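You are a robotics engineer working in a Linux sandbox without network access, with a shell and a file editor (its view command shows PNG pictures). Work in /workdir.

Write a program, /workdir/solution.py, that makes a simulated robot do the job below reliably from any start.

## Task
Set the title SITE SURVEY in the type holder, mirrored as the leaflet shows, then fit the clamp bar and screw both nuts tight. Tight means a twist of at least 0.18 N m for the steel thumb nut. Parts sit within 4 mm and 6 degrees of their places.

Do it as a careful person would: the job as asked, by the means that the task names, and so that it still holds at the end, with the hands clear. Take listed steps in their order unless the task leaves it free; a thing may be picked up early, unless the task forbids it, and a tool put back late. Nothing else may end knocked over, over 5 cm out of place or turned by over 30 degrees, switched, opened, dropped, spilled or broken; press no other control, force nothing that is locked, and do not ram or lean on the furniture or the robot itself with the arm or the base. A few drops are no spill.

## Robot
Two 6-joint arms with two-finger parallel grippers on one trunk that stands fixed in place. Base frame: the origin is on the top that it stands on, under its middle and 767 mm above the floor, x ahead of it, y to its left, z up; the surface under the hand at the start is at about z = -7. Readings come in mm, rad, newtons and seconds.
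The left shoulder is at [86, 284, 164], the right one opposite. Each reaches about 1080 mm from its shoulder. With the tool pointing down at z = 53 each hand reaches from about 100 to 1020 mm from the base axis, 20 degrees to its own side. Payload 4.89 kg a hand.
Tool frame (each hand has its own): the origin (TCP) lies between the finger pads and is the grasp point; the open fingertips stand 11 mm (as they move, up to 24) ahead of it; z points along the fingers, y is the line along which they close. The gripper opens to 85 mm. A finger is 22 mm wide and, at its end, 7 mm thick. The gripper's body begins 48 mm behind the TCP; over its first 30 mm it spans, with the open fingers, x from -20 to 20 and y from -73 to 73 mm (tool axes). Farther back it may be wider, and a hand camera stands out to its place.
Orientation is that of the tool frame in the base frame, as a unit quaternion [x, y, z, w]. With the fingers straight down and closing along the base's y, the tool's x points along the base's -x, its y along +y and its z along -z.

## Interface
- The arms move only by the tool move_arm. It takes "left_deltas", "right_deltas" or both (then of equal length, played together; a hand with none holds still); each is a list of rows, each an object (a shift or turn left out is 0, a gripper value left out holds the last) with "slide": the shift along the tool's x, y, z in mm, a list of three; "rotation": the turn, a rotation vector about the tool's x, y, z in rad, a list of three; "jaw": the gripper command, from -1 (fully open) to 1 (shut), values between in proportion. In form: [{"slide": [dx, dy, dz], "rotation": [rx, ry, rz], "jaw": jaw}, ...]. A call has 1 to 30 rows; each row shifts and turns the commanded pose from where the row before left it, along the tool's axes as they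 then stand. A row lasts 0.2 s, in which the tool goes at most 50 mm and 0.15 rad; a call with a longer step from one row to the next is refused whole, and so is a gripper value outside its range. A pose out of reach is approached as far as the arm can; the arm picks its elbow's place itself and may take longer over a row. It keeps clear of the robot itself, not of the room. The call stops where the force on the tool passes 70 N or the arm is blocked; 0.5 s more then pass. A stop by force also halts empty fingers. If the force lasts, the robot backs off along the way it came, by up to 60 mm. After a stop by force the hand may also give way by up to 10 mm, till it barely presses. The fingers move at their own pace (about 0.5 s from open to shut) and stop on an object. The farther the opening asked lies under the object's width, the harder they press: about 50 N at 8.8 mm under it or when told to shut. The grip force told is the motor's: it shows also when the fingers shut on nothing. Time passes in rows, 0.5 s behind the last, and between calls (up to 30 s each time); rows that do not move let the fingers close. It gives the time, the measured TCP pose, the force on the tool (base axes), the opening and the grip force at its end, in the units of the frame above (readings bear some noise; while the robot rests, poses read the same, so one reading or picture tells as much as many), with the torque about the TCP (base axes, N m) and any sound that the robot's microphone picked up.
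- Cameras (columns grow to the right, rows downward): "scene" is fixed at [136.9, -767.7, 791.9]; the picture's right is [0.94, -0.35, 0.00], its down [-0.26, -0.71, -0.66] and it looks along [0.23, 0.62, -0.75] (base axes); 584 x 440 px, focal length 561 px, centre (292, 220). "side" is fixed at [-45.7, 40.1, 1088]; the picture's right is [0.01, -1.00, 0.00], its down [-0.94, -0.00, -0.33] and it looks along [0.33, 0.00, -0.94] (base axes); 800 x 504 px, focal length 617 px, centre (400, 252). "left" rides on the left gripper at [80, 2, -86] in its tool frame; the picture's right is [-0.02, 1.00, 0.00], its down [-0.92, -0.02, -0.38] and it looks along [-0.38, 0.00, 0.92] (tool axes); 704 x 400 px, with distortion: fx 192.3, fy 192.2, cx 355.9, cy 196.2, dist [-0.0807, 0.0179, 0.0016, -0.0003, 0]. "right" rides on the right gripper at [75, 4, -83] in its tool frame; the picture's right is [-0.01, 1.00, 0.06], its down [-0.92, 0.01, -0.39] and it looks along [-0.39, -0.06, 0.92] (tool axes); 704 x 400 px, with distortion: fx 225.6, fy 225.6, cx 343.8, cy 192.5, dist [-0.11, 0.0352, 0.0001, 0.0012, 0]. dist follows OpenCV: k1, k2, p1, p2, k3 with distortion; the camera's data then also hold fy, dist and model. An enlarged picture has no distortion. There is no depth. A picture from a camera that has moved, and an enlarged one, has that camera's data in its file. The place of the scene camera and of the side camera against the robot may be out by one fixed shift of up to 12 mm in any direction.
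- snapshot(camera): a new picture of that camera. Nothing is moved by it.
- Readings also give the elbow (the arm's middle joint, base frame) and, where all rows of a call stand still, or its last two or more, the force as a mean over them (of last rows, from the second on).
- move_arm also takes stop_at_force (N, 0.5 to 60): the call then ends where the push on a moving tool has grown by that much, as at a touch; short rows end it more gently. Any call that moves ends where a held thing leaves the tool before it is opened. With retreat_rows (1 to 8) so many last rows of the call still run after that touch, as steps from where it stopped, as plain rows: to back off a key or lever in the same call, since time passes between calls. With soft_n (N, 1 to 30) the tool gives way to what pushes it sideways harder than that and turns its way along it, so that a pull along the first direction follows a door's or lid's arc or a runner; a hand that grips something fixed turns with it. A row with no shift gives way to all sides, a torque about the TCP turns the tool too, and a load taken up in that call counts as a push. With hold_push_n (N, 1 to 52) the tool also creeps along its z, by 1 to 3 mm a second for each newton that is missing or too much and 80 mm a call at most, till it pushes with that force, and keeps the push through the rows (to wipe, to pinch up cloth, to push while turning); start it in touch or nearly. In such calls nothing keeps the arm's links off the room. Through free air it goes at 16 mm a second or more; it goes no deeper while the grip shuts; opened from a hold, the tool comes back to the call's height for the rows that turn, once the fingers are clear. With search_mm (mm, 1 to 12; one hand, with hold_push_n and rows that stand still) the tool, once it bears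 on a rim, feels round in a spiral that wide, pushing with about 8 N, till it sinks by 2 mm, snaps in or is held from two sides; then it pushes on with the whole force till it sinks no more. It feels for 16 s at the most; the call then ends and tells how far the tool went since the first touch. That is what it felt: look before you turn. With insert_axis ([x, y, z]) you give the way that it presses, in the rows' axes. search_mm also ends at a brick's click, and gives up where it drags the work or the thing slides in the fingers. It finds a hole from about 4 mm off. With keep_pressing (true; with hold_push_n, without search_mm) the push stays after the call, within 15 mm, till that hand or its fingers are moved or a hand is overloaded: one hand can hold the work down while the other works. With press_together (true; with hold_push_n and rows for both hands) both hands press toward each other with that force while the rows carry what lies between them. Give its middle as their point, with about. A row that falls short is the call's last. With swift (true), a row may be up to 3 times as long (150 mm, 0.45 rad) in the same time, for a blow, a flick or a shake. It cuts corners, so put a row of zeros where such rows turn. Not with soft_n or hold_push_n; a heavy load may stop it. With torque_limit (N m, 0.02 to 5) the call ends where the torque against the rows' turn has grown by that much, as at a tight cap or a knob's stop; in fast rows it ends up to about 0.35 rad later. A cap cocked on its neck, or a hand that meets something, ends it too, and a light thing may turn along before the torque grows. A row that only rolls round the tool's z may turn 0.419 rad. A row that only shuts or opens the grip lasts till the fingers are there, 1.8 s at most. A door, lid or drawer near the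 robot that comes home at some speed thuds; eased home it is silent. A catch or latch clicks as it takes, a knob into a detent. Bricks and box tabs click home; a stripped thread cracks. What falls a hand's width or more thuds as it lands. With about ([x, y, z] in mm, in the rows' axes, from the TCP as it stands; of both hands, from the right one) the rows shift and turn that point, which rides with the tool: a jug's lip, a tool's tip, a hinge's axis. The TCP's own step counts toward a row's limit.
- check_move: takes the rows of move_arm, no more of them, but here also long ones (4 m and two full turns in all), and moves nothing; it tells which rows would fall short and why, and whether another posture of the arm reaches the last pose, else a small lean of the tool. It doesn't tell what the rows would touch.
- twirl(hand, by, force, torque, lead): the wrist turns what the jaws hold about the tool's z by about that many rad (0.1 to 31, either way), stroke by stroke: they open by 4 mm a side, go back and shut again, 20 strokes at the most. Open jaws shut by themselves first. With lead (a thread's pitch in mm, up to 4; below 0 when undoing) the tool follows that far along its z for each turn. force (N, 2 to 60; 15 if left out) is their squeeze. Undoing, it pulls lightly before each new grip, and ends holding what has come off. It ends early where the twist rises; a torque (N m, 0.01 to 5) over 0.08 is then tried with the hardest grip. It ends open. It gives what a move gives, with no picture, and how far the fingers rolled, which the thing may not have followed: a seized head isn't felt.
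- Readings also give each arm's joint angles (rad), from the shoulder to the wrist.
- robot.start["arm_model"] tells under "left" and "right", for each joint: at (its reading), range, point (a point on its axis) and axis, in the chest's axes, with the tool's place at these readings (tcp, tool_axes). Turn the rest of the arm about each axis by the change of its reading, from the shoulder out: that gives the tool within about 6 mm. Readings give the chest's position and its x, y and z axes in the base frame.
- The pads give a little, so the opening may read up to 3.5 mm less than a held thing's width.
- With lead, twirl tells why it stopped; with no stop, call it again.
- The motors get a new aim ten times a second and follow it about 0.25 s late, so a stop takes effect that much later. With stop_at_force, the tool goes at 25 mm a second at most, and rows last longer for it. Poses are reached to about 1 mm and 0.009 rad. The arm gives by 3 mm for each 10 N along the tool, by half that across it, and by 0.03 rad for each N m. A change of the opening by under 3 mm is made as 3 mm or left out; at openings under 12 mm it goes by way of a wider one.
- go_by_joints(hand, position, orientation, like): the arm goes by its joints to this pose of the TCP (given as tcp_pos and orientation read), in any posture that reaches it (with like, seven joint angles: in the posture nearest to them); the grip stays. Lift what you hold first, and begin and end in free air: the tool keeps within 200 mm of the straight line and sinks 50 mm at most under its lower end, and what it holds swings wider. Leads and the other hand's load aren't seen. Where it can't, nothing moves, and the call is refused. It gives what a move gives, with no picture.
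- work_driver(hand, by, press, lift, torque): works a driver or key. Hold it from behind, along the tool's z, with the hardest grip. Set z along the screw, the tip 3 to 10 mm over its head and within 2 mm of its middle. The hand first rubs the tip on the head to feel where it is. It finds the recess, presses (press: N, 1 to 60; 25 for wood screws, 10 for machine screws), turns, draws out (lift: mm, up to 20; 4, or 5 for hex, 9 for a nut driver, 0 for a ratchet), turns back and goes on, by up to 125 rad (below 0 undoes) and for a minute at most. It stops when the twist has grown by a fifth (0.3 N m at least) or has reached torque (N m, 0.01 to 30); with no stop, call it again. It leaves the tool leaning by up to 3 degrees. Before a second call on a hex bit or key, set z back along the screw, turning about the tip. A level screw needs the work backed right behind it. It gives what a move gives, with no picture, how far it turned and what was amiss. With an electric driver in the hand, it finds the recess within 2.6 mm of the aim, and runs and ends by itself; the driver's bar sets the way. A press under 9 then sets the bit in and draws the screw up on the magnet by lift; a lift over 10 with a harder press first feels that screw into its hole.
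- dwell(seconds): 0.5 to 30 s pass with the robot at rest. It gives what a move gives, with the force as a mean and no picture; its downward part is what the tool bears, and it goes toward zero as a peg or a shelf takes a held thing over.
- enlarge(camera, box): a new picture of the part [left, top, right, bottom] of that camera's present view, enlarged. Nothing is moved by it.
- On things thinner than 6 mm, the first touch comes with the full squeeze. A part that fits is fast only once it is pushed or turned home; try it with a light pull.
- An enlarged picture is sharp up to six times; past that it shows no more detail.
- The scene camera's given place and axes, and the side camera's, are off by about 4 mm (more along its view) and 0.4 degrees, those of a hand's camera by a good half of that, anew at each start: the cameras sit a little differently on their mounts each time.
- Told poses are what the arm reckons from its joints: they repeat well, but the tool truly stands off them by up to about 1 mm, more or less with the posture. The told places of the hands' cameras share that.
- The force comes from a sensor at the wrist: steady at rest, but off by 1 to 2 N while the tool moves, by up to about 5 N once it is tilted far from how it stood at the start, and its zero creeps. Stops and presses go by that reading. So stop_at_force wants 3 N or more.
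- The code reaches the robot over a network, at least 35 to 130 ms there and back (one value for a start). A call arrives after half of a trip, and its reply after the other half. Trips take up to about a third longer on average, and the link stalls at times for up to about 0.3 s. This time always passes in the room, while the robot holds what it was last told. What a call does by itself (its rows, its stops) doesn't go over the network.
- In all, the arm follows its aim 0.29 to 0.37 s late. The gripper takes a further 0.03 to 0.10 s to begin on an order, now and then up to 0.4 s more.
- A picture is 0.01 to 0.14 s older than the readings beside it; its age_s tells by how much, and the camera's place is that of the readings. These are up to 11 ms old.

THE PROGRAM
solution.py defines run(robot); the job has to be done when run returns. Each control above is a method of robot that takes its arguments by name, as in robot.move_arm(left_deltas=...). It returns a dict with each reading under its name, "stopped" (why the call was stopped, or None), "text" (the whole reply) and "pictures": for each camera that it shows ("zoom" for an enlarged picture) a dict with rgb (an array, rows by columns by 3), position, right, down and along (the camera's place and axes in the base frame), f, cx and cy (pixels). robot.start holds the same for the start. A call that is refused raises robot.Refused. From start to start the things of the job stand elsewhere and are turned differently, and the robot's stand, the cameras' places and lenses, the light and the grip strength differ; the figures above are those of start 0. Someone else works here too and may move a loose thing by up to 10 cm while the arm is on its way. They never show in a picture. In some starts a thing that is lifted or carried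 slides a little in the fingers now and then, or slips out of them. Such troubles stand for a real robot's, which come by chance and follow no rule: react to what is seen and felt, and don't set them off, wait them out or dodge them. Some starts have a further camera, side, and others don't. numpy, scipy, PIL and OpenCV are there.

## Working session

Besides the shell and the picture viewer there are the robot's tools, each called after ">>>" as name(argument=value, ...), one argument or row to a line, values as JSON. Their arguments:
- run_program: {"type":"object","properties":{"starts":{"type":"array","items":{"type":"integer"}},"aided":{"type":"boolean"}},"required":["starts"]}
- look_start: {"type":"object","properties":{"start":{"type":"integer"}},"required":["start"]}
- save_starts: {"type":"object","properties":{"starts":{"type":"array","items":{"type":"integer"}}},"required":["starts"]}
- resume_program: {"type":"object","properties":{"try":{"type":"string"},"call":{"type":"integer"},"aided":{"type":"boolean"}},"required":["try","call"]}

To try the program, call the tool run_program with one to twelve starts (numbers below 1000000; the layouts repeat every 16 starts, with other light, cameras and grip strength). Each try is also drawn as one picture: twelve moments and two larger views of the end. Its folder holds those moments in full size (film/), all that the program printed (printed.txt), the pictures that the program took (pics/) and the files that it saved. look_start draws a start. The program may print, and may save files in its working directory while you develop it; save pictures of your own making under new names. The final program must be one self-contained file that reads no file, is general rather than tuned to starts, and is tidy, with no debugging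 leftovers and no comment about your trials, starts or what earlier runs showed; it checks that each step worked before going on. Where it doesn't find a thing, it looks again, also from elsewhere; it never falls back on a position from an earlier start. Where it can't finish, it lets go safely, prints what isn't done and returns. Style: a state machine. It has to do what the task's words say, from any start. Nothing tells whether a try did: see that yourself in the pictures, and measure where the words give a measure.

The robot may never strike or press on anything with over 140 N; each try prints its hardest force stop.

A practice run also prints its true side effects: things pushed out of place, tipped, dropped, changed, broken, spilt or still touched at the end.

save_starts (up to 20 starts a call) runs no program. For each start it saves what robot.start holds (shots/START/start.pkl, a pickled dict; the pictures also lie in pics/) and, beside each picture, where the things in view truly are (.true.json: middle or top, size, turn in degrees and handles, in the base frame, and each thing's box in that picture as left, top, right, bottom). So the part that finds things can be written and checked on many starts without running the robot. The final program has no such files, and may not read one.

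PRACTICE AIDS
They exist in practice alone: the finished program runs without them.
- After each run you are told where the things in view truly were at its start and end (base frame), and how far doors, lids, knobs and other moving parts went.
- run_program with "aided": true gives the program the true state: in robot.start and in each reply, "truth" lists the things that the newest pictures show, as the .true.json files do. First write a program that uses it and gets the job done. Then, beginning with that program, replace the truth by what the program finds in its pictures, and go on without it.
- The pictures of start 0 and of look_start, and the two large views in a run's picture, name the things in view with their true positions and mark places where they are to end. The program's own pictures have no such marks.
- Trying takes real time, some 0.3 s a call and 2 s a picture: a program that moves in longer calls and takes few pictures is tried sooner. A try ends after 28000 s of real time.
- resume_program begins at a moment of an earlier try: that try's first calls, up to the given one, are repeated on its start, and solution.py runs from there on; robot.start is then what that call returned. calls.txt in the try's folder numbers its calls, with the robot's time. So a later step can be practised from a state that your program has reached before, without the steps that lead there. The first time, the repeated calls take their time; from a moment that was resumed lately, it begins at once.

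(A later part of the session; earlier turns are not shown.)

```bash
cd /workdir/dev; cat s2c_survey.py s3_arm.py
```

```text
# ---------------------------------------------------------------- the survey from above

CELL = 2.0
CELLS = np.dstack(np.meshgrid(np.arange(0, 800, CELL), np.arange(-720, 720, CELL), indexing="ij"))


def blur(image, mm):
    return cv2.GaussianBlur(image, (0, 0), mm / CELL)


def small_blobs(image):
    """By how much each pixel stands out in a patch that is short in every direction."""
    ground = np.full_like(image, -np.inf)
    for end in np.round(circle(0, 0, 17, 16)[:8]).astype(int):
        line = cv2.line(np.zeros((35, 35), np.uint8), (17 - end).tolist(), (17 + end).tolist(), 1)
        ground = np.maximum(ground, cv2.morphologyEx(image, cv2.MORPH_OPEN, line | line[::-1, ::-1]))
    return image - ground


def peaks(image, count, apart):
    """The cells with the highest values, so many mm apart."""
    image, found = image.copy(), []
    for _ in range(count):
        found.append(np.unravel_index(image.argmax(), image.shape))
        cv2.circle(image, [int(i) for i in found[-1][::-1]], int(apart / CELL), -1e9, -1)
    return found


class Survey:
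    """Maps of the desk, made from views from high above it.

    brass tells where a small thing is yellower and darker than its surroundings; edges holds
    their strength and twice their heading as a complex number.
    """

    def __init__(self, views, level):
        self.views, self.level = views, level
        self.weight, self.brass, self.clutter = np.zeros((3, *CELLS.shape[:2]))
        self.edges = np.zeros(CELLS.shape[:2], complex)
        for view in views:
            self.add(view)
        for layer in (self.brass, self.clutter, self.edges):
            layer /= self.weight + 0.05

    def add(self, view):
        rows, columns = view.rgb.shape[:2]
        corners = view.on_level([(0, 0), (columns, 0), (0, rows), (columns, rows)], self.level)
        corners = np.maximum((corners[:, :2] - CELLS[0, 0]) / CELL, 0).astype(int)
        window = tuple(map(slice, corners.min(0), corners.max(0)))
        shape = CELLS[window].shape[:2]
        points = at_height(CELLS[window].reshape(-1, 2), self.level)
        shown = view.shows(points).reshape(shape)
        points = points.reshape(*shape, 3)
        view = view.reduced(points.mean((0, 1)), 1.5 / CELL)
        colour = np.log(sample(view.rgb, view.project(points)).astype(np.float32) + 12)
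        inside = cv2.distanceTransform(np.pad(shown, 1).astype(np.uint8), cv2.DIST_L2, 3)[1:-1, 1:-1]
        weight = np.clip((inside - 2) / 8, 0, 1) * np.exp(-((points[..., 1] - view.eye[1]) / 110) ** 2)

        yellow = small_blobs(colour[..., :2].mean(2) - colour[..., 2])
        dark = small_blobs(-colour[..., 2])
        slope = cv2.Sobel(colour, -1, 0, 1, scale=0.25) + 1j * cv2.Sobel(colour, -1, 1, 0, scale=0.25)
        energy = (np.abs(slope) ** 2).sum(2)
        self.weight[window] += weight
        self.brass[window] += weight * np.clip(1.5 * yellow + 0.7 * dark - 0.3, 0, 1)
        self.clutter[window] += weight * energy / (energy + 0.1)
        self.edges[window] -= weight * (slope ** 2).sum(2) / (energy + 0.03)

    def brass_spots(self, count):
        """The likeliest places of type pieces, each with its strength."""
        strength = blur(self.brass, 6)
        return [(np.r_[CELLS[cell], self.level], strength[cell]) for cell in peaks(strength, count, 22)]

    def matches(self, shape, scale, yaws, count, apart):
        """The level poses at which the shape's outline from above matches the edges best."""
        seen = shape.seen_from(np.array([1.0, 1.0, 1e4]))
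        spectrum = np.fft.fft2(blur(self.edges.real, 1.5) + 1j * blur(self.edges.imag, 1.5))
        best, best_yaw = np.zeros((2, *spectrum.shape))
        for yaw in yaws:
            points, tangents = (v[seen] @ turn(Z, yaw).T[:, :2] for v in (shape.points, shape.tangents))
            pattern = np.zeros_like(spectrum)
            pattern[tuple(np.round(points * scale / CELL).astype(int).T)] = (tangents @ (1, 1j)) ** 2
            score = np.fft.ifft2(spectrum * np.fft.fft2(pattern).conj()).real / np.abs(pattern).sum()
            best_yaw[score > best], best = yaw, np.maximum(best, score)
        return [Pose(turn(Z, best_yaw[cell]), np.r_[CELLS[cell], self.level]) for cell in peaks(best, count, apart)]


def stereo_points(first, second, level):
    """The corners in the first view, placed in space by finding them again in the second."""
    grey, other = (view.smooth.sum(2) for view in (first, second))
    corners = cv2.goodFeaturesToTrack(grey, 400, 0.003, 5)
    if corners is None:
        return np.zeros((0, 3))
    depths = (first.eye[2] - level + 25) / np.linspace(1, 2.4, 220)
    rays = first.rays(corners[:, 0])
    points = first.eye - (rays / rays[:, 2:])[:, None] * depths[:, None]
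    pixels = second.project(points).astype(np.float32)
    patches = [np.array([sample(image, at + offset) for offset in np.float32(grid(1.5, 4.5, 4.5))])
               for image, at in ((grey, corners), (other, pixels))]
    a, b = (patch - patch.mean(0) for patch in patches)
    likeness = (a * b).mean(0) / np.sqrt((a.var(0) + 0.1) * (b.var(0) + 0.1))
    best = likeness.argmax(1)
    rival = np.where(np.abs(np.arange(len(depths)) - best[:, None]) > 6, likeness, 0).max(1)
    lowest_shown = second.shows(points[:, 0])
    sure = lowest_shown & (likeness.max(1) > np.maximum(0.8, rival + 0.08))
    return points[sure, best[sure]]


def dense(points, radius, count):
    """The points that have so many others near them."""
    return points[cKDTree(points).query_ball_point(points, radius, return_length=True) > count]


def upright_sheet(points, level):
    """A grid of points over a standing sheet, if many of the points lie on one."""
    best = np.zeros(len(points), bool)
    for a, b, c in np.random.default_rng(0).choice(points, (300, 3)):
        normal = unit(np.cross(b - a, c - a))
        on_it = np.abs((points - a) @ normal) < 4
        if 0.1 < abs(normal[2]) < 0.75 and on_it.sum() > best.sum():
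            best = on_it
    if best.sum() < 30:
        return points[:0]
    middle = points[best].mean(0)
    normal = np.linalg.svd(points[best] - middle, full_matrices=False)[2][2]
    along = unit(np.cross(normal, Z))
    up = np.cross(along, normal)
    spread = (points[best] - middle) @ along
    return np.array([middle + along * a + up * (z - middle[2]) / up[2]
                     for a in np.arange(spread.min() - 40, spread.max() + 50, 12)
                     for z in np.arange(level - 15, level + 300, 12)])


def tall_things(views, level):
    """Points on whatever stands higher than the parts, and under them down to the desk."""
    points = np.vstack([stereo_points(a, b, level) for a, b in zip(views, views[2:])
                        if np.linalg.norm(a.eye - b.eye) < 120])
    points = dense(points[points[:, 2] > level + 32], 30, 5)
    if not len(points):
        return points
    sheet = upright_sheet(points, level)
    if len(sheet):
        points = points[cKDTree(sheet).query(points)[0] > 12]
    columns = [(x, y, z) for x, y, top in points for z in np.arange(level, top + 60, 12)]
    return np.vstack([sheet, np.unique(np.round(np.reshape(columns, (-1, 3)) / 10), axis=0) * 10])

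# ---------------------------------------------------------------- the arms

OPEN = 85.0
ROW_MM, ROW_RAD, ROWS_PER_CALL = 45.0, 0.14, 30
WRIST_RANGE = 168.0


class Setback(Exception):
    """A step did not work out; the state machine decides how to go on."""


def upright(yaw, lean=0.0):
    """The tool pointing down, turned by yaw about the vertical and leant about its own y."""
    return turn(Z, yaw) @ DOWN @ turn(Y, lean)


def yaw_of(rot):
    return heading(rot[:, 1]) - 90


class Arm:
    """One arm with its gripper and its camera. readings is shared by both arms."""

    def __init__(self, robot, name, readings):
        self.robot, self.name, self.readings = robot, name, readings
        self.side = 1 if name == "left" else -1
        model = robot.start["arm_model"][name]
        self.base = np.add(model["point"][0], robot.start["chest position"])
        self.sideways = abs(np.subtract(model["tcp"], model["point"][0]) @ model["axis"][1])
        self.lens = robot.start["pictures"][name]
        self.told_mount = self.pose.inverse() @ camera_pose(self.lens)
        self.mount = self.told_mount
        self.opening = OPEN

    def read(self, what):
        return np.array(self.readings[f"{self.name}_{what}"], float)

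    @property
    def pose(self):
        return Pose(Rotation.from_quat(self.read("orientation")).as_matrix(), self.read("tcp_pos"))

    @property
    def gap(self):
        return float(self.read("finger_gap"))

    @property
    def force(self):
        return self.read("force")

    def call(self, control, **arguments):
        reply = getattr(self.robot, control)(**arguments)
        self.readings.update(reply)
        return reply

    def play(self, rows, **options):
        """Runs the rows; returns why they were stopped, or None."""
        for first in range(0, len(rows), ROWS_PER_CALL):
            options[f"{self.name}_deltas"] = rows[first:first + ROWS_PER_CALL]
            stopped = self.call("move_arm", **options)["stopped"]
            if stopped:
                return stopped
        return None

    def bearing(self, pose):
        """The direction in which the arm stands out when the tool is at this pose."""
        reach = (pose(-240 * Z) - self.base)[:2]
        swing = np.arcsin(min(1.0, self.sideways / np.linalg.norm(reach)))
        return heading(reach) + self.side * np.degrees(swing)

    def wrist(self, pose):
        """About how far the last joint is from its middle at this pose, in degrees."""
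        return wrap(yaw_of(pose.rot) - self.bearing(pose))

    def rows(self, goals, step=ROW_MM):
        """Rows along straight lines through the goals, turning the way that the wrist allows."""
        rows, start = [], self.pose
        for goal in goals:
            yaw = self.wrist(goal) + self.bearing(goal) - self.wrist(start) - self.bearing(start)
            rest = rotvec((turn(Z, yaw) @ start.rot).T @ goal.rot)
            angle = abs(np.radians(yaw)) + np.linalg.norm(rest)
            count = int(max(np.linalg.norm(goal.pos - start.pos) / step, angle / ROW_RAD)) + 1
            last = start
            for t in np.arange(1, count + 1) / count:
                pose = Pose(turn(Z, t * yaw) @ start.rot @ from_rotvec(t * rest),
                            start.pos + t * (goal.pos - start.pos))
                delta = last.inverse() @ pose
                rows.append({"slide": delta.pos.tolist(), "rotation": rotvec(delta.rot).tolist()})
                last = pose
            start = goal
        return rows

    def jaw(self, opening):
        self.opening = float(np.clip(opening, 0, OPEN))
        return 1 - 2 * self.opening / OPEN

    def move(self, *goals, opening=None, step=ROW_MM):
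        """Goes through the goals in free air."""
        rows = self.rows(goals, step)
        if opening is not None:
            rows[0]["jaw"] = self.jaw(opening)
        stopped = self.play(rows)
        if stopped or not self.is_at(goals[-1], 4, 2):
            raise Setback(f"the {self.name} arm did not reach its goal ({stopped})")

    def is_at(self, goal, mm, degrees):
        pose = self.pose
        return np.linalg.norm(pose.pos - goal.pos) < mm and degrees_between(pose.rot, goal.rot) < degrees

    def nudge(self, *shifts, **options):
        """Shifts the aim by each of the given vectors (base axes), also while in touch."""
        rot = self.pose.rot
        return self.play([{"slide": (shift @ rot).tolist()} for shift in shifts], **options)

    def grip(self, opening):
        self.play([{"jaw": self.jaw(opening)}, {}])

    def picture(self, low, high):
        """An enlarged picture that spans these tangents from the camera's axis."""
        lens = self.lens
        middle, half = (np.add(low, high) / 2), np.subtract(high, low) / 2
        rim = middle + np.array([[-1, 0], [0, -1], [1, 0], [0, 1]]) * half
        matrix = np.array([[lens["f"], 0, lens["cx"]], [0, lens.get("fy", lens["f"]), lens["cy"]], Z])
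        distortion = np.array(lens.get("dist", np.zeros(5)), float)
        pixels = cv2.projectPoints(at_height(rim, 1.0), np.zeros(3), np.zeros(3), matrix, distortion)[0][:, 0]
        whole = np.array(lens["rgb"].shape[1::-1])
        size = whole * np.clip((np.ptp(pixels, axis=0) / whole).max(), 1 / 6, 1)
        corner = np.clip((pixels.min(0) + pixels.max(0) - size) / 2, 0, whole - size)
        box = [int(round(v)) for v in (*corner, *(corner + size))]
        picture = self.call("enlarge", camera=self.name, box=box)["pictures"]["zoom"]
        tool = camera_pose(picture) @ self.told_mount.inverse()
        return View(picture, tool, self.mount, self.gap)

    def picture_of(self, points, margin):
        """An enlarged picture that shows the points, with so many mm around them."""
        local = (self.pose @ self.mount).inverse()(np.atleast_2d(points))
        depth = np.maximum(local[:, 2:], 30)
        low, high = ((local[:, :2] - margin) / depth).min(0), ((local[:, :2] + margin) / depth).max(0)
        return self.picture(np.clip(low, -1.5, 1.5), np.clip(high, -1.5, 1.5))
```

```bash
cd /workdir/dev; cat build.sh lib.py sv.py xv.py x_common.py; cat ../tr.py
```

```text
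#!/bin/bash
cd /workdir/dev; cat s[0-9]*_*.py "$@" > ../solution.py
import glob
for _f in sorted(glob.glob('/workdir/dev/s[0-9]*_*.py')): exec(compile(open(_f).read(),_f,'exec'))
from ld import *
def mk(l,fix=Pose()):
    if 'tool' in l: v=View(l['pic'],Pose(*l['tool']),Pose(*l['mount'])@fix,l['gap'])
    else:
        t=Pose(l['R'],l['p']);v=View(l['pic'],t,t.inverse()@camera_pose(l['pic'])@fix,l['gap'])
    v.l=l;return v
def draw(v,bs,others=(),k=1,crop=None,raw=False):
    im=cv2.resize(v.rgb[:,:,::-1].copy(),None,fx=k,fy=k,interpolation=cv2.INTER_CUBIC if k>=1 else cv2.INTER_AREA)
    for b,col in zip(bs,[(0,255,0),(255,0,255),(255,255,0)]*9):
        idx=b.shape.seen_from(b.local(v.eye));P=b.world(b.shape.points[idx])
        if not raw: P=P[v.shows(P,others)]
        for u in (v.project(P)+.5)*k-.5: cv2.circle(im,(int(u[0]*16),int(u[1]*16)),12,col,-1,cv2.LINE_AA,4)
    if crop:
        c=(v.project(bs[0].corners.mean(0))*k);im=cv2.getRectSubPix(im,(crop,crop),(float(c[0]),float(c[1])))
    return im
def measure(build,d,groups,reaches,slack,names,pri=None):
    """groups: [(body,views)], shared dims d"""
    d=np.array(d,float)
    for reach in reaches:
        sh=build(d);D=np.array([(build(d+1e-5*e).points-sh.points)/1e-5 for e in np.eye(len(d))])
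        Js,rs=[],[];n=len(groups)
        for g,(b,V) in enumerate(groups):
            b.shape=sh
            for v in V:
                P,M,_=match_edges(v,b,reach,())
                if not len(P): continue
                loc=b.local(P);idx=np.linalg.norm(loc[:,None]-sh.points,axis=2).argmin(1);m=M@b.pose.rot
                O=np.zeros((len(P),6*n));O[:,6*g:6*g+6]=np.c_[m,b.scale*np.cross(loc,m)]
                Js.append(np.c_[b.scale*np.einsum('knj,nj->nk',D[:,idx],m),O]);rs.append((M*(P-v.eye)).sum(1))
        J=np.vstack(Js);r=np.concatenate(rs);x=np.zeros(J.shape[1])
        p=np.r_[np.ones(len(d))*.5 if pri is None else pri,np.tile(1/(np.r_[slack[:3],np.radians(slack[3:6])]+1e-7)**2,n)]
        for _ in range(4):
            w=1/(1+((r+J@x)/(.4*reach))**2);x=-np.linalg.solve(J.T@(J*w[:,None])+np.diag(p),J.T@(w*r))
        d+=x[:len(d)]
        for (b,V),c in zip(groups,x[len(d):].reshape(-1,6)): b.pose=b.pose@Pose(from_rotvec(c[3:]),c[:3])
    for b,V in groups: b.shape=build(d)
    print(dict(zip(names.split(),d.round(2).tolist())),'mad %.3f'%np.median(abs(r)))
    return d
NOHAND=Body('n',Shape([block(0,1,0,1,0,1)],1),Pose(pos=[0,0,-999]))

def dataset(s):
    L=[l for l in load(s) if 'pic' in l];fix={}
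    for arm in('left','right'):
        V=[mk(l) for l in L if l['tag']=='fing' and l['arm']==arm and l['gap']>80]
        m,sc=true_mount(V,V[0].l['gap']);fix[arm]=Pose(*V[0].l['mount']).inverse()@m;fix[arm].score=sc
    return [mk(l,fix[l['arm']]) for l in L],fix
def groups(V):
    G={}
    for v in V:
        if 'thing' in v.l: G.setdefault((v.l['tag'],tuple(v.l['thing']['centre']),v.l['arm']),[]).append(v)
    return [(g[0].l['thing'],g) for g in G.values()]
from xv import *
import os
def survey(s):
    f=f'/workdir/dev/cache_sv{s}.pkl'
    if not os.path.exists(f):
        V=xload(f'013_start{s}/../013_start{s}/.')if 0 else None
        if s in(0,3,26,29): V=dataset(s)[0]
        else:
            L=pickle.load(open(f'/workdir/runs/013_start{s}/xlog.pkl','rb'))
            for l in L: l['pic']['rgb']=cv2.imdecode(l['pic']['rgb'],1)
            V=[mk(l) for l in L]
        T={(t['name'],tuple(t['centre'])):t for v in V for t in v.l['truth']}
        out=[]
        for v in V:
            if v.l['tag']=='survey':
                m=v.tool.inverse()@v.pose;out.append(dict(pic=v.l['pic'],tool=(v.tool.rot,v.tool.pos),mount=(m.rot,m.pos),gap=v.l['gap'],arm=v.l['arm']))
        pickle.dump((out,list(T.values())),open(f,'wb'))
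    L,T=pickle.load(open(f,'rb'));return [mk(l) for l in L],T
STARTS=(0,2,3,6,8,13,15,21,26,29)
if __name__=='__main__':
  ims=[]
  for s in STARTS:
    V,T=survey(s)
    if s in (0,3,26,29): continue
    x,y=np.meshgrid(np.arange(720,80,-1.5),np.arange(600,-600,-1.5),indexing='ij');P=np.dstack([x,y,x*0+5])
    best=np.full(x.shape,1e9);im=np.zeros(x.shape+(3,),np.uint8)
    for v in V:
        u=v.project(P);ok=(u>0).all(2)&(u<v.rgb.shape[1::-1]).all(2);d=np.where(ok,abs(y-v.eye[1]),1e9)
        m=d<best;im[m]=sample(v.rgb,u)[m];best[m]=d[m]
    ims.append(im[:,:,::-1])
  tile(ims,2)
from lib import *
import sys
def xload(run):
    L=pickle.load(open(glob.glob(f'/workdir/runs/{run}*/xlog.pkl')[0],'rb'))
    for l in L: l['pic']['rgb']=cv2.imdecode(l['pic']['rgb'],1)
    return [mk(l) for l in L]
if __name__=='__main__':
    V=[v for v in xload(sys.argv[1]) if v.l['tag'] in sys.argv[2].split(',')]
    tile([v.rgb[:,:,::-1] for v in eval('V['+sys.argv[3]+']')],2)

import pickle
np.set_printoptions(precision=2,suppress=True,linewidth=200)
def pe(p): return np.r_[p.pos,np.degrees(rotvec(p.rot))].round(2)
class Lab:
    def __init__(s,robot):
        s.rd=dict(robot.start);s.A={n:Arm(robot,n,s.rd) for n in('left','right')};s.TR={};s.LOG=[];s.note()
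    def note(s):
        for t in s.rd.get('truth') or []: s.TR[(t['name'],tuple(t['centre']))]=t
    def park(s,a): return Pose(DOWN,[330,a.side*450,300])
    def pic(s,a,pts,m,tag=''):
        v=a.picture_of(pts,m);s.note()
        s.LOG.append(dict(pic=dict(rgb=cv2.imencode('.png',v.rgb)[1],f=v.f,cx=v.centre[0]+.5,cy=v.centre[1]+.5),tool=(v.tool.rot,v.tool.pos),mount=(a.mount.rot,a.mount.pos),gap=a.gap,tag=tag,arm=a.name,truth=s.rd.get('truth')))
        return v
    def calib(s,a):
        a.grip(85)
        V=[s.pic(a,a.pose([[11,k*46,-20],[0,k*46,20]]),8,'cal') for k in(-1,1)]
        a.mount,sc=true_mount(V,a.gap);print(a.name,'cal',round(sc,2))
    def prepare(s):
        for a in s.A.values(): a.move(Pose(DOWN,[*a.pose.pos[:2],360]),s.park(a).shifted(60*Z),s.park(a));a.call('snapshot',camera=a.name);s.note()
        for a in s.A.values():
            a.move(Pose(DOWN,[260,a.side*150,150]));s.calib(a);a.call('snapshot',camera=a.name);s.note();a.move(s.park(a))
    def holder(s,a):
        t=[t for t in s.TR.values() if 'holder' in t['name']][-1];sc=t['size'][0]/256
        h=Body('holder',HOLDER,Pose(turn(Z,t['yaw']),[*t['centre'][:2],t['foot_top_z'][0]]),sc);V=[]
        for x,y in((-100,-40),(0,50),(100,-40)):
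            R=upright(t['yaw']+90)
            a.move(Pose(R,h.world([x,y,200])-R@a.mount.pos))
            V+=[s.pic(a,h.world([[0,0,10],[k*128,32,10],[k*128,-32,10]]),8,'holder') for k in(-1,1)]
        h=fit(seek([h],V,1,(3,3,3)),V,(2,1,.7,.5,.3,.3),(5,5,5,.3,.3,5,.03));print('holder',pe(h.pose),h.scale*256,h.score)
        return h
    def save(s): pickle.dump(s.LOG,open('xlog.pkl','wb'))
import json,glob,pickle
def things(s):
    out={}
    for f in glob.glob(f'shots/{s}/pics/*.true.json'):
        for t in json.load(open(f))['things']:
            out[(t['name'],tuple(t['centre']))]=t
    return [out[k] for k in sorted(out)]
if __name__=='__main__':
  import numpy as np
  L=[]
  for s in range(9,16):
    d=pickle.load(open(f'shots/{s}/start.pkl','rb'))
    T=things(s)
    print(s,len(T),d['left_tcp_pos'],d['right_tcp_pos'],d['pictures']['left']['f'],d['pictures']['right']['f'],d['pictures']['left']['rgb'].shape,d['pictures']['scene']['position'])
    for t in T:
        if t['name'] in('type holder','clamp bar','type leaflet') or t.get('tilt',0)>0: print('    ',t['name'][-7:],t['centre'],t['size'],t.get('yaw'),t.get('tilt',0),t.get('foot_top_z'))
        if 'brass' in t['name'] or 'nut' in t['name']: L.append(t['centre'])
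  L=np.array(L);print(L.min(0),L.max(0))
```

```bash
cd /workdir/dev; cat x1.py x2.py x4.py; cat collect.py
```

```text
def run(robot):
    L=Lab(robot)
    try: go(L)
    except Setback as e: print(e,L.rd['text'][:600])
    finally: L.save()
def go(L):
    L.prepare();a=L.A['left'];H=L.holder(a);sc=H.scale;edge=STOP_X;used=[];done=[]
    print(a.robot.check_move(left_deltas=a.rows([Pose(upright(68),[211,250,64]),Pose(upright(68),[211,250,29])])))
    P=[t for t in L.TR.values() if 'brass' in t['name']]
    for i,k in enumerate(TITLE[:4]):
        t=[t for t in P if t['name'].endswith('space' if k==' ' else 'letter '+k.lower()) and t not in used]
        t=max(t,key=lambda t:np.hypot(t['centre'][0]-60,abs(t['centre'][1])-420));used.append(t)
        b=L.A['left' if t['centre'][1]>0 else 'right']
        if b is not a: a.move(L.park(a));a=b
        p=Body(k,piece_shape(k),Pose(turn(Z,t['yaw']),[*t['centre'][:2],t['foot_top_z'][0]]),sc)
        w=WIDTHS[k]*sc
        flip=min((0,180),key=lambda f:max(abs(a.wrist(Pose(upright(f+heading(q.pose.rot[:,0])),q.pose.pos))) for q in(p,H)))
        G=Pose(upright(flip),[w/2-11.8,0,10.2*sc+2+tip_ahead(20)])
        V=[]
        for off in([-40,0,50],[40,0,50],[0,0,35]):
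            a.move((p.pose@G).shifted(np.array(off)+[40*(off[0]!=0),0,0]),opening=36);V.append(L.pic(a,p.world(11*Z),22,'piece'))
        p=fit(seek([p],V,.5,(2,2,2)),V,(.7,.5,.3),(3,3,3,1,1,5,0));p0=p
        p=fit(p,V[-1:],(.7,.5,.3),(3,3,0,0,0,5,0));print(k,a.name,flip,pe(p.pose),round(p.score,2),pe(p0.pose.inverse()@p.pose))
        a.move(p.pose@G,step=15);print(' land',pe((p.pose@G).inverse()@a.pose),a.force);a.grip(10);print(' gap',a.gap,a.read('grasp_force'),a.force)
        held=a.pose.inverse()@p.pose
        T=lambda dx,dy,dz:H.pose@Pose(pos=[(edge-WIDTHS[k]/2)*sc+dx,(FENCE_Y-10.54)*sc+dy,FLOOR*sc+dz])
        a.move(a.pose.shifted(70*Z),T(-2,-1.2,60)@held.inverse(),T(-2,-1.2,28)@held.inverse())
        q=p.at(a.pose@held);v=L.pic(a,q.world(11*Z),20,'held')
        q=fit(seek([q],[v],.5,(2,2,0)),[v],(.7,.5,.3,.2),(2,2,.5,1,3,1,0));print(' in hand',pe(held.inverse()@a.pose.inverse()@q.pose),round(q.score,2));held=a.pose.inverse()@q.pose
        v=L.pic(a,T(0,0,0).pos,70,'site');h=fit(H,[v],(1,.7,.5,.3),(3,3,0,0,0,1,0),[q]+done);print(' holder moved',pe(H.pose.inverse()@h.pose),round(h.score,2));H=h
        def rep(tag): print('   ',tag,pe(T(0,0,0).inverse()@a.pose@held),(a.force-f0)@H.pose.rot)
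        f0=a.force
        a.move(T(-2,-1.2,6)@held.inverse(),step=8);rep('low');f0=a.force
        for ax,n,st,lim in((Y,8,.4,2),(-Z,12,.8,5),(X,10,.5,4)):
            d=H.pose.rot@ax;f1=a.force
            for j in range(n):
                a.nudge(d*st);rep(str(ax))
                if -(a.force-f1)@d>lim: break
        a.grip(28);rep('open');a.move(a.pose.shifted(30*Z))
        v=L.pic(a,T(0,0,10).pos,45,'set');q=fit(seek([p.at(T(0,0,0))],[v],.5,(3,2,0)),[v],(.7,.5,.3),(3,3,0,0,0,3,0),done+[H])
        h=fit(H,[v],(1,.7,.5,.3),(3,3,0,0,0,1,0),[q]+done);print(' holder moved',pe(H.pose.inverse()@h.pose));H=h
        print(' set',pe(T(0,0,0).inverse()@q.pose),round(q.score,2));done.append(q);edge=H.local(q.pose.pos)[0]-WIDTHS[k]/2
        a.move(a.pose.shifted(40*Z))
def run(robot):
    L=Lab(robot)
    try: go(L)
    except Setback as e: print(e,L.rd['text'][:600])
    finally: L.save()
def say(L): print('   >',' | '.join(l for l in L.rd['text'].split('\n') if not l.startswith(('left_','right_','chest','time','left j','right j'))))
def go(L):
    L.prepare();a=L.A['right'];H=L.holder(a);sc=H.scale
    def track(H,others):
        V=[L.pic(a,H.world([[k*60,0,10],[k*128,32,10],[k*128,-32,10]]),8,'site') for k in(-1,1)]
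        h=fit(seek([H.at(H.pose@Pose(turn(Z,y))) for y in np.arange(-2,2.1,.4)],V,.5,(3,3,0),others),V,(.7,.5,.3,.3),(3,3,.5,0,0,1,0),others);print(' holder moved',pe(H.pose.inverse()@h.pose),round(h.score,2));return h,V
    t=[t for t in L.TR.values() if 'bar' in t['name']][-1];c=np.array(t['centre']);V=[]
    for s in(-1,1):
        R=upright(t['yaw']+90);a.move(Pose(R,c+[60,60+s*50,110]));V+=[L.pic(a,[c,c+k*125*turn(Z,t['yaw'])@X],15,'bar') for k in(-1,1)]
    Rs=[turn(Z,t['yaw'])@turn(Y,p)@turn(X,r) for p in(-4,-2,0,2,4) for r in(-3,0,3)]
    B=fit(seek([Body('bar',BAR,Pose(R,c-R@Z*9),sc) for R in Rs],V,1,(3,3,3)),V,(2,1,.7,.5,.3),(3,3,3,3,3,3,0));print('bar',pe(B.pose),B.score)
    G=Pose(upright(90),[0,-2,BAR_THICKNESS*sc+2+tip_ahead(12)])
    a.move((B.pose@G).shifted(40*Z),B.pose@G,opening=30,step=20);print(' land',pe((B.pose@G).inverse()@a.pose));a.grip(0);print(' gap',a.gap,a.force)
    held=a.pose.inverse()@B.pose
    T=lambda dz:H.pose@Pose(pos=[0,-15*sc,LEDGE*sc+dz])
    a.move(a.pose.shifted(70*Z),T(70)@held.inverse(),T(40)@held.inverse(),step=30);print('weight',a.force)
    q=B.at(a.pose@held);V=[L.pic(a,q.world([[k*60,0,10],[k*128,12,10],[k*128,-12,10]]),8,'held') for k in(-1,1)]
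    q=fit(seek([q.at(q.pose@Pose(turn(Z,y))) for y in np.arange(-3,3.1,.4)],V,.5,(2,2,0)),V,(.7,.5,.3,.2),(2,2,1,2,2,3,0));print(' in hand',pe(held.inverse()@a.pose.inverse()@q.pose),round(q.score,2));held=a.pose.inverse()@q.pose
    H,_=track(H,[q]);f0=a.force
    def rep(tag): print('   ',tag,pe(T(0).inverse()@a.pose@held),(a.force-f0)@H.pose.rot,a.read('ft_torque')@H.pose.rot)
    a.move(T(17)@held.inverse(),step=10);rep('over')
    for i in range(9):
        a.nudge(-2*Z);rep('down')
        if (a.force-f0)[2]>6: break
    if (T(0).inverse()@a.pose@held).pos[2]>3:
        a.play([{}]*3,hold_push_n=8,search_mm=3);say(L);rep('search')
    for k in(-1,1): L.pic(a,H.world([k*112,-15,20]),25,'set')
    if (T(0).inverse()@a.pose@held).pos[2]>3: return
    a.grip(25);a.move(a.pose.shifted(60*Z));B=B.at(T(0));H,_=track(H,[B])
    for stud,t in zip(STUDS,[t for t in L.TR.values() if 'nut' in t['name'] and t['centre'][0]>300][:1]):
        N=Body('nut',NUT,Pose(pos=[*t['centre'][:2],t['foot_top_z'][0]]),sc);G=Pose(DOWN,[0,0,3+tip_ahead(23)]);V=[]
        for off in([80,0,50],[0,0,35]):
            a.move((N.pose@G).shifted(off),opening=40);V.append(L.pic(a,N.world(5*Z),22,'piece'))
        N=fit(seek([N],V,.5,(2,2,2)),V,(.7,.5,.3),(3,3,3,0,0,0,0));print('nut',pe(N.pose),N.score)
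        a.move(N.pose@G,step=15);a.grip(10);held=a.pose.inverse()@N.pose;print(' held',pe(held),a.gap)
        T=lambda dz:Pose(pos=H.world(stud)+dz*Z)
        a.move(a.pose.shifted(70*Z),T(50)@held.inverse(),T(22)@held.inverse())
        q=N.at(a.pose@held);v=L.pic(a,q.world(5*Z),20,'held');q=fit(seek([q],[v],.5,(2,2,0)),[v],(.7,.5,.3),(2,2,.2,1,1,0,0));held=a.pose.inverse()@q.pose;print(' in hand',pe(held),q.score)
        v=L.pic(a,H.world(stud),45,'site');h=fit(seek([H],[v],.5,(3,3,0),[q,B]),[v],(.7,.5,.3),(3,3,0,0,0,.2,0),[q,B]);print(' stud moved',h.world(stud)-H.world(stud),h.score);H=h
        a.move(T(3)@held.inverse(),step=10);f0=a.force;rep('over')
        for i in range(6):
            a.nudge(-1.2*Z);rep('down')
            if (a.force-f0)[2]>5: break
        for i in range(3):
            a.call('twirl',hand=a.name,by=20,lead=1,torque=.28);say(L);rep('twirl');print(a.gap,L.rd['time']);L.pic(a,H.world(stud),30,'set')
            if 'twist' in L.rd['text']: break
        a.move(a.pose.shifted(60*Z));L.pic(a,H.world(stud),30,'set');H,_=track(H,[B])
def run(robot):
    L=Lab(robot)
    for a in L.A.values(): a.move(Pose(DOWN,[*a.pose.pos[:2],360]),L.park(a).shifted(60*Z),L.park(a))
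    for a in L.A.values():
        for y in range(510,-60,-90):
            R=upright(-90*a.side,12)
            a.move(Pose(R,np.array([380,a.side*y,330])-R@a.mount.pos))
            if y==510: L.calib(a)
            for xs in((90,400),(400,790)): L.pic(a,[[x,a.side*y+k*95,0] for x in xs for k in(-1,1)],0,'survey')
        a.move(L.park(a))
    L.save()
import pickle
def camera_pose(picture):
    axes = np.c_[picture["right"], picture["down"], picture["along"]]
    return Pose(from_rotvec(rotvec(axes)), picture["position"])
def View(picture,tool,mount,gap): return dict(pic=picture,tool=(tool.rot,tool.pos),mount=(mount.rot,mount.pos),gap=gap)
np.set_printoptions(precision=2,suppress=True)
def run(robot):
    rd=dict(robot.start);A={n:Arm(robot,n,rd) for n in('left','right')};LOG=[];TR={}
    def keep(tag,a,v,**k):
        v['pic']=dict(v['pic']);v['pic']['rgb']=cv2.imencode('.png',v['pic']['rgb'])[1]
        LOG.append(dict(v,tag=tag,arm=a.name,truth=rd.get('truth'),**k))
        for t in rd['truth']: TR[(t['name'],tuple(t['centre']))]=t
    park=lambda a:Pose(DOWN,[330,a.side*450,300])
    for a in A.values(): a.move(Pose(DOWN,[*a.pose.pos[:2],360]),park(a).shifted(60*Z),park(a))
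    for a in A.values():
        for y in range(510,-60,-90):
            R=upright(-90*a.side,12)
            a.move(Pose(R,np.array([380,a.side*y,330])-R@a.mount.pos))
            d=a.mount.rot.T@R.T@-Z;c=d[:2]/d[2]
            for lo in(-.85,0): keep('survey',a,a.picture([lo*-a.side-(1.28 if a.side>0 else 0),c[1]-.3],[lo*-a.side+(0 if a.side>0 else 1.28),c[1]+.3]))
        a.move(Pose(DOWN,[230,a.side*100,150]))
        for g in(85,45,12):
            a.grip(g)
            for s in ((-1,1) if g>50 else (0,)): keep('fing',a,a.picture_of(a.pose([[11,s*46,-20],[0,s*46,20]]),8))
        a.grip(85);a.move(park(a))
    for a in A.values():
        for t in list(TR.values()):
            c=np.array(t['centre']);n=t['name']
            if not any(k in n for k in('brass','nut','bar','holder')) or (c[1]*a.side<=0 and 'holder' not in n): continue
            try:
                if 'bar' in n or 'holder' in n:
                    ax=turn(Z,t['yaw'])@X
                    for yaw,off in((t['yaw']+90,[70,0,110]),(t['yaw']-90,[70,0,110]),(t['yaw']-90,[-15,0,110])):
                        R=upright(yaw);g=Pose(R,c-R@off)
                        if abs(a.wrist(g))>165 or g(100*X)[0]>520: continue
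                        a.move(a.pose.shifted(30*Z),g)
                        for s in(-1,1): keep(n,a,a.picture_of([c,c+s*ax*130],25),thing=t)
                else:
                    for off in([75,85,60],[70,0,60],[75,-85,60],[0,0,60]):
                        a.move(Pose(DOWN,c-DOWN@off));keep(n,a,a.picture_of(c,26),thing=t,off=off)
            except Setback as e: print(n,c,e,rd['text'][:150].replace('\n','|'));a.move(Pose(DOWN,[330,a.side*250,150]))
        if a.side<0:
            for k in range(3):
                g=Pose(upright(k*37),[300+k*31,-100+k*17,120]);a.move(g);E=[]
                for i in range(4):
                    e=g.inverse()@a.pose;E.append(np.r_[e.pos,np.degrees(rotvec(e.rot))].round(1).tolist());a.move(g.shifted(4*Z),g)
                LOG.append(dict(tag='settle',E=E))
        a.move(a.pose.shifted(60*Z),park(a))
    pickle.dump(LOG,open('log.pkl','wb'))
```

```bash
cd /workdir/dev; cat t8.py t9.py t10.py t11.py; ls ../runs ../shots
```

```text
from xv import *
ims=[]
for i,v in enumerate(xload('012')):
    R,p,gap,mr,mp=v.l['other'];T=Pose(R,p)
    u,w=np.meshgrid(np.arange(-110,130,1/3),np.arange(-190,40,1/3))
    P=np.dstack([u,u*0,w]) if i==0 else np.dstack([u*0,u,w])
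    im=np.clip(sample((v.rgb/255.).astype(np.float32)**.5*255,v.project(T(P))),0,255).astype(np.uint8)[:,:,::-1].copy()
    for a in range(-100,130,20):
        cv2.putText(im,str(a),((a+110)*3-10,12),0,.4,(0,0,255))
        for b in range(-180,40,20): cv2.circle(im,((a+110)*3,(b+190)*3),1,(0,255,0),-1);cv2.putText(im,str(b),(0,(b+190)*3),0,.4,(0,0,255))
    print(T.inverse()(v.eye),gap,mp);ims.append(im)
tile(ims,2)
from sv import *
import time
ims=[]
for s in STARTS:
    V,T=survey(s);t0=time.time();S=Survey(V,8.);t1=time.time()
    B=np.array([t['centre'] for t in T if 'brass' in t['name']]);sp=S.brass_spots(40)
    D=np.array([np.linalg.norm(B[:,:2]-p[:2],axis=1) for p,_ in sp]);v=np.array([x for _,x in sp])
    print(s,len(B),'true min %.2f'%v[D.argmin(0)].min(),'maxd %.0f'%D.min(0).max(),'false',[(p[:2].astype(int).tolist(),round(float(x),2),int(d)) for i,((p,x),d) in enumerate(zip(sp,D.min(1))) if i not in D.argmin(0) and p[0]<570][:5])
    for n,sh,yaws,k,ap in(('holder',HOLDER,range(0,360,3),6,50),('bar',BAR,range(0,180,2),10,30),('nut',NUT,[0],40,18)):
        M=S.matches(sh,[t['size'][0] for t in T if 'holder' in t['name']][0]/256*1.03,yaws,k,ap)
        for t in T:
            if n in t['name']:
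                d=[np.linalg.norm(m.pos[:2]-t['centre'][:2]) for m in M];i=np.argmin(d);print('   ',n,i,round(d[i]),round(wrap(heading(M[i].rot[:,0])-t['yaw'])) if n!='nut' else '',end='')
    print('  %.1f %.1f'%(t1-t0,time.time()-t1))
    if s in(13,15): ims+=[np.dstack([np.clip(x[::-1,::-1]*255,0,255).astype(np.uint8)]*3) for x in(S.brass*1.5,S.clutter)]
tile(ims,2)
from sv import *
import time
ims=[]
for s in STARTS:
    V,T=survey(s);S=Survey(V,8.);t1=time.time();P=tall_things(V,8.);print(s,len(P),round(time.time()-t1,1),sorted({(t['name'],*t['centre']) for t in T if t.get('foot_top_z',[0,0])[1]>45}))
    im=np.dstack([np.clip(S.clutter*150,0,255).astype(np.uint8)]*3)
    for p in P[np.argsort(P[:,2])]:
        cv2.circle(im,(int((p[1]+720)/2),int(p[0]/2)),1,(0,int(np.clip(255-p[2],0,255)),int(np.clip(p[2]*2,0,255))),-1)
    ims.append(im[::-1,::-1][:330,40:-40])
    if s==2: print([(t['name'],t['centre']) for t in T if 'brass' in t['name']])
tile(ims[:9],3)
from sv import *
ims=[]
for s in STARTS:
    V,T=survey(s);S=Survey(V,8.)
    c=np.array([t['centre'] for t in T if 'space' in t['name']][0]);row=[]
    vs=sorted([v for v in V if v.shows(c[None])[0]],key=lambda v:abs(v.eye[1]-c[1]))
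    for v in (vs*2)[:2]: row.append(cv2.resize(cv2.getRectSubPix(v.rgb[:,:,::-1].copy(),(100,100),tuple(map(float,v.project(c)))),(150,150)))
    i=((c[:2]-CELLS[0,0])/2).astype(int)
    for m in(S.brass,S.clutter): row.append(cv2.resize(np.dstack([np.clip(m[i[0]-15:i[0]+15,i[1]-15:i[1]+15]*255,0,255).astype(np.uint8)]*3),(150,150),interpolation=0))
    ims.append(np.vstack(row));print(s,blur(S.brass,6)[i[0]-3:i[0]+4,i[1]-3:i[1]+4].max().round(2),end=';')
tile(ims,10)
../runs:
002_start0
003_start0
004_start0
008_start0
008_start26
008_start29
008_start3
009_start0
010_start0
011_start0
012_start0
013_start1
013_start13
013_start14
013_start15
013_start2
013_start21
013_start6
013_start8
014_start14
015_start1

../shots:
0
1
10
100002
11
12
13
14
15
16
17
18
19
2
20
21
22
23
24
25
26
27
28
29
3
30
31
32
33
34
35
36
37
38
39
4
40
41
42
43
44
45
46
47
5
50
54
56
58
6
61
62
63
66
7
74
77
78
79
8
9
```

View /workdir/start0/pics/000_scene.png

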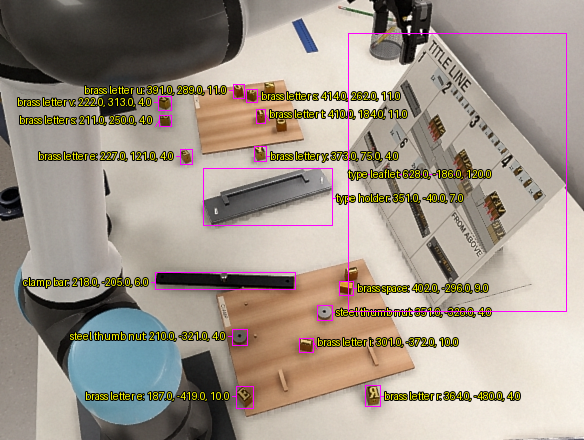

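```bash
cd /workdir/dev; cat ld.py t5.py t6.py t7.py; ls ../runs/002_start0 ../runs/002_start0/pics ../runs/003_start0/pics | head -60
```

```text
import pickle,cv2,glob,numpy as np
def load(s):
    f=sorted(glob.glob(f'/workdir/runs/*_start{s}/log.pkl'))[-1]
    L=pickle.load(open(f,'rb'))
    for l in L:
        if 'pic' in l: l['pic']['rgb']=cv2.imdecode(l['pic']['rgb'],1)
    return L
def tile(ims,cols,name='pics/a.png'):
    h=max(i.shape[0] for i in ims);w=max(i.shape[1] for i in ims)
    ims=[np.pad(i,((0,h-i.shape[0]),(0,w-i.shape[1]),(0,0))) for i in ims]
    while len(ims)%cols: ims.append(ims[0]*0)
    cv2.imwrite('/workdir/'+name,np.vstack([np.hstack(ims[i:i+cols]) for i in range(0,len(ims),cols)]))
np.set_printoptions(precision=2,suppress=True,linewidth=200)
from lib import *
ims=[]
SC={0:246/256,3:247.3/256,26:252/256,29:255/256}
def build(d):
    L,W,T,kr,kt,hx,hr,kb=d
    return Shape([block(-L,L,-W,W,0,T),Prism(circle(0,0,kr,24),T,kt,kb)],2.5,[(circle(s*hx,0,hr,16),T,1) for s in(-1,1)])
def bn(d):
    r,h,hr=d
    return Shape([Prism(circle(0,0,r,32),0,h)],1.2,[(circle(0,0,hr,24),h,1)])
d=[124,11.5,7,6,19.2,112.1,3.3,.6];dn=[11.8,11,3]
G=[];N=[]
for s in (0,3,26,29):
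    V,fix=dataset(s)
    for t,g in groups(V):
        if 'bar' in t['name'] and len(g)>2:
            gs=[]
            for tl,rl in itertools.product((-5,-3,0,3,5),(-3,0,3)):
                R=turn(Z,t['yaw'])@turn(Y,tl)@turn(X,rl)
                gs.append(Body('bar',build(d),Pose(R,np.array(t['centre'])-R@Z*9.6*SC[s]),SC[s]))
            b=seek(gs,g,1,(3,3,3))
            b=fit(b,g,(3,2,1.5,1,.7,.5,.3),(3,3,3,3,3,3,0.01));print(s,len(g),b.score,b.scale/SC[s],b.world([0,0,9.6]),t['centre'])
            G.append((b,g))
        if 'nut' in t['name']:
            b=seek([Body('n',bn(dn),Pose(pos=np.array(t['centre'])-5.5*Z),SC[s])],g,1,(3,3,3))
            b=fit(b,g,(1.5,1,.7,.5),(3,3,3,3,3,0,0));N.append((b,g));print('nut',b.score,b.world(5.5*Z)-t['centre'],b.pose.rot[:,2])
d=measure(build,d,G,(.7,.5,.3,.3),(3,3,3,3,3,3),'L W T kr kt hx hr kb')
dn=measure(bn,dn,N,(.7,.5,.5),(3,3,3,3,3,0),'r h hr')
for b,g in G:
    print(b.pose.pos,b.pose.rot[:,2])
    for v in g[-1:]:
        im=draw(v,[b],k=3)
        for p in ([0,0,12],[112,0,4],[-112,0,4]):
            c=v.project(b.world(p))*3
            if 0<c[0]<im.shape[1]: ims.append(cv2.getRectSubPix(im,(400,400),tuple(map(float,c))))
tile(ims,3)
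from lib import *
import textwrap
G=pickle.load(open('glyphs2.pkl','rb'))
out=[]
for k in 'eilnorstuvy':
    outs=G[k][3]
    if k=='n': outs=[np.array([(1016,226),(1068,226),(1068,235),(1051,237),(1051,314),(1127,226),(1184,226),(1184,235),(1162,237),(1162,359),(1184,361),(1184,370),(1128,370),(1128,361),(1146,359),(1146,257),(1050,370),(1037,370),(1037,237),(1016,235)])*[1.,-1]]
    lo,hi=outs[0].min(0),outs[0].max(0)
    S=[]
    for o in outs:
        q=np.round((o-lo)/(hi-lo)*99).astype(int);q[:,0]=99-q[:,0]
        if k not in 'os':
            q[:,1][q[:,1]<=1]=0;q[:,1][q[:,1]>=98]=99
        S.append(' '.join('%02d%02d'%tuple(p) for p in q))
    lines=textwrap.wrap(' / '.join(S),100,drop_whitespace=False)
    out.append('    "%s": '%k.upper()+'\n         '.join('"%s"'%l for l in lines)+',')
print('\n'.join(out))
from xv import *
SC={0:246/256,3:247.3/256,26:252/256,29:255/256}
def build(d):
    W,F,bb,ly,lz,lb,fx,fy,fz,fb,s0,s1,sy,sz,ux,uy,ur,uz,ub,lx,sb=d;z0=F;F=11
    return Shape([block(-ux,ux,-W,W,z0,F,bb),block(-lx,lx,-W,ly,F-1,lz,(0,0,lb,0)),block(-fx,fx,fy,W,F,fz,(fb,0,0,0)),
      *(block(s*s0,s*s1,sy,fy,F,sz,sb) for s in(-1,1)),*(Prism(circle(s*112,uy,ur,16),lz,uz,ub) for s in(-1,1))],2.5)
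d=[32,0,.6,-3,14,1,90,18.6,21.1,1,81.2,90,-2.7,20.4,128,-15,3,28.5,1.0,128,.35]
V=[v for v in xload('010') if v.l['tag']=='holder']
G=[(Body('h',build(d),Pose(turn(Z,1.37),[351.73,-39.34,-6.26]),244.94/256),V)]
for s in SC:
    for t,g in groups(dataset(s)[0]):
        if 'holder' in t['name'] and len(g)>3:
            b=Body('h',build(d),Pose(turn(Z,t['yaw']),[*t['centre'][:2],t['foot_top_z'][0]]),SC[s])
            G.append((seek([b.at(b.pose@Pose(turn(Z,a))) for a in(-.5,0,.5)],g,.7,(2,2,2)),g))
G=[(b.at(b.pose),g[i:i+2]) for b,g in G for i in range(0,len(g),2)]
for it in range(3):
    G=[(best_of([fit(b.at(b.pose@Pose(pos=o)),g,(1,.7,.5,.3,.3),(5,5,5,.5,.5,5,0)) for o in(0*Y,Y,-Y)]),g) for b,g in G];print([round(float(b.score),2) for b,g in G])
    d=measure(build,d,G,(.5,.3,.3,.2),(3,3,3,.5,.5,3),'W z0 bb ly lz lb fx fy fz fb s0 s1 sy sz L uy ur uz ub lx sb')
ims=[]
for b,g in G[1:3]+G[-1:]:
  for v in g:
    im=draw(v,[b],k=2)
    for p in ([-100,0,15],[100,0,15]):
        c=v.project(b.world(p))*2
        if 100<c[0]<im.shape[1]-100 and (p[0]>0)==(g.index(v)%2==1): ims.append(cv2.getRectSubPix(im,(560,560),tuple(map(float,c))))
tile(ims,3)
../runs/002_start0:
calls.txt
film
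film.png
pics
printed.txt
solution.py

../runs/002_start0/pics:
000_left.json
000_left.png
000_right.json
000_right.png
000_scene.json
000_scene.png
000_side.json
000_side.png
001_zoom.json
001_zoom.png
002_zoom.json
002_zoom.png
003_zoom.json
003_zoom.png
004_zoom.json
004_zoom.png
005_zoom.json
005_zoom.png
006_zoom.json
006_zoom.png
007_zoom.json
007_zoom.png
008_zoom.json
008_zoom.png

../runs/003_start0/pics:
000_left.json
000_left.png
000_right.json
000_right.png
000_scene.json
000_scene.png
000_side.json
000_side.png
003_right.json
003_right.png
004_zoom.json
004_zoom.png
007_zoom.json
007_zoom.png
009_zoom.json
009_zoom.png
011_zoom.json
011_zoom.png
014_zoom.json
014_zoom.png
016_zoom.json
016_zoom.png
019_zoom.json
019_zoom.png
023_zoom.json
```

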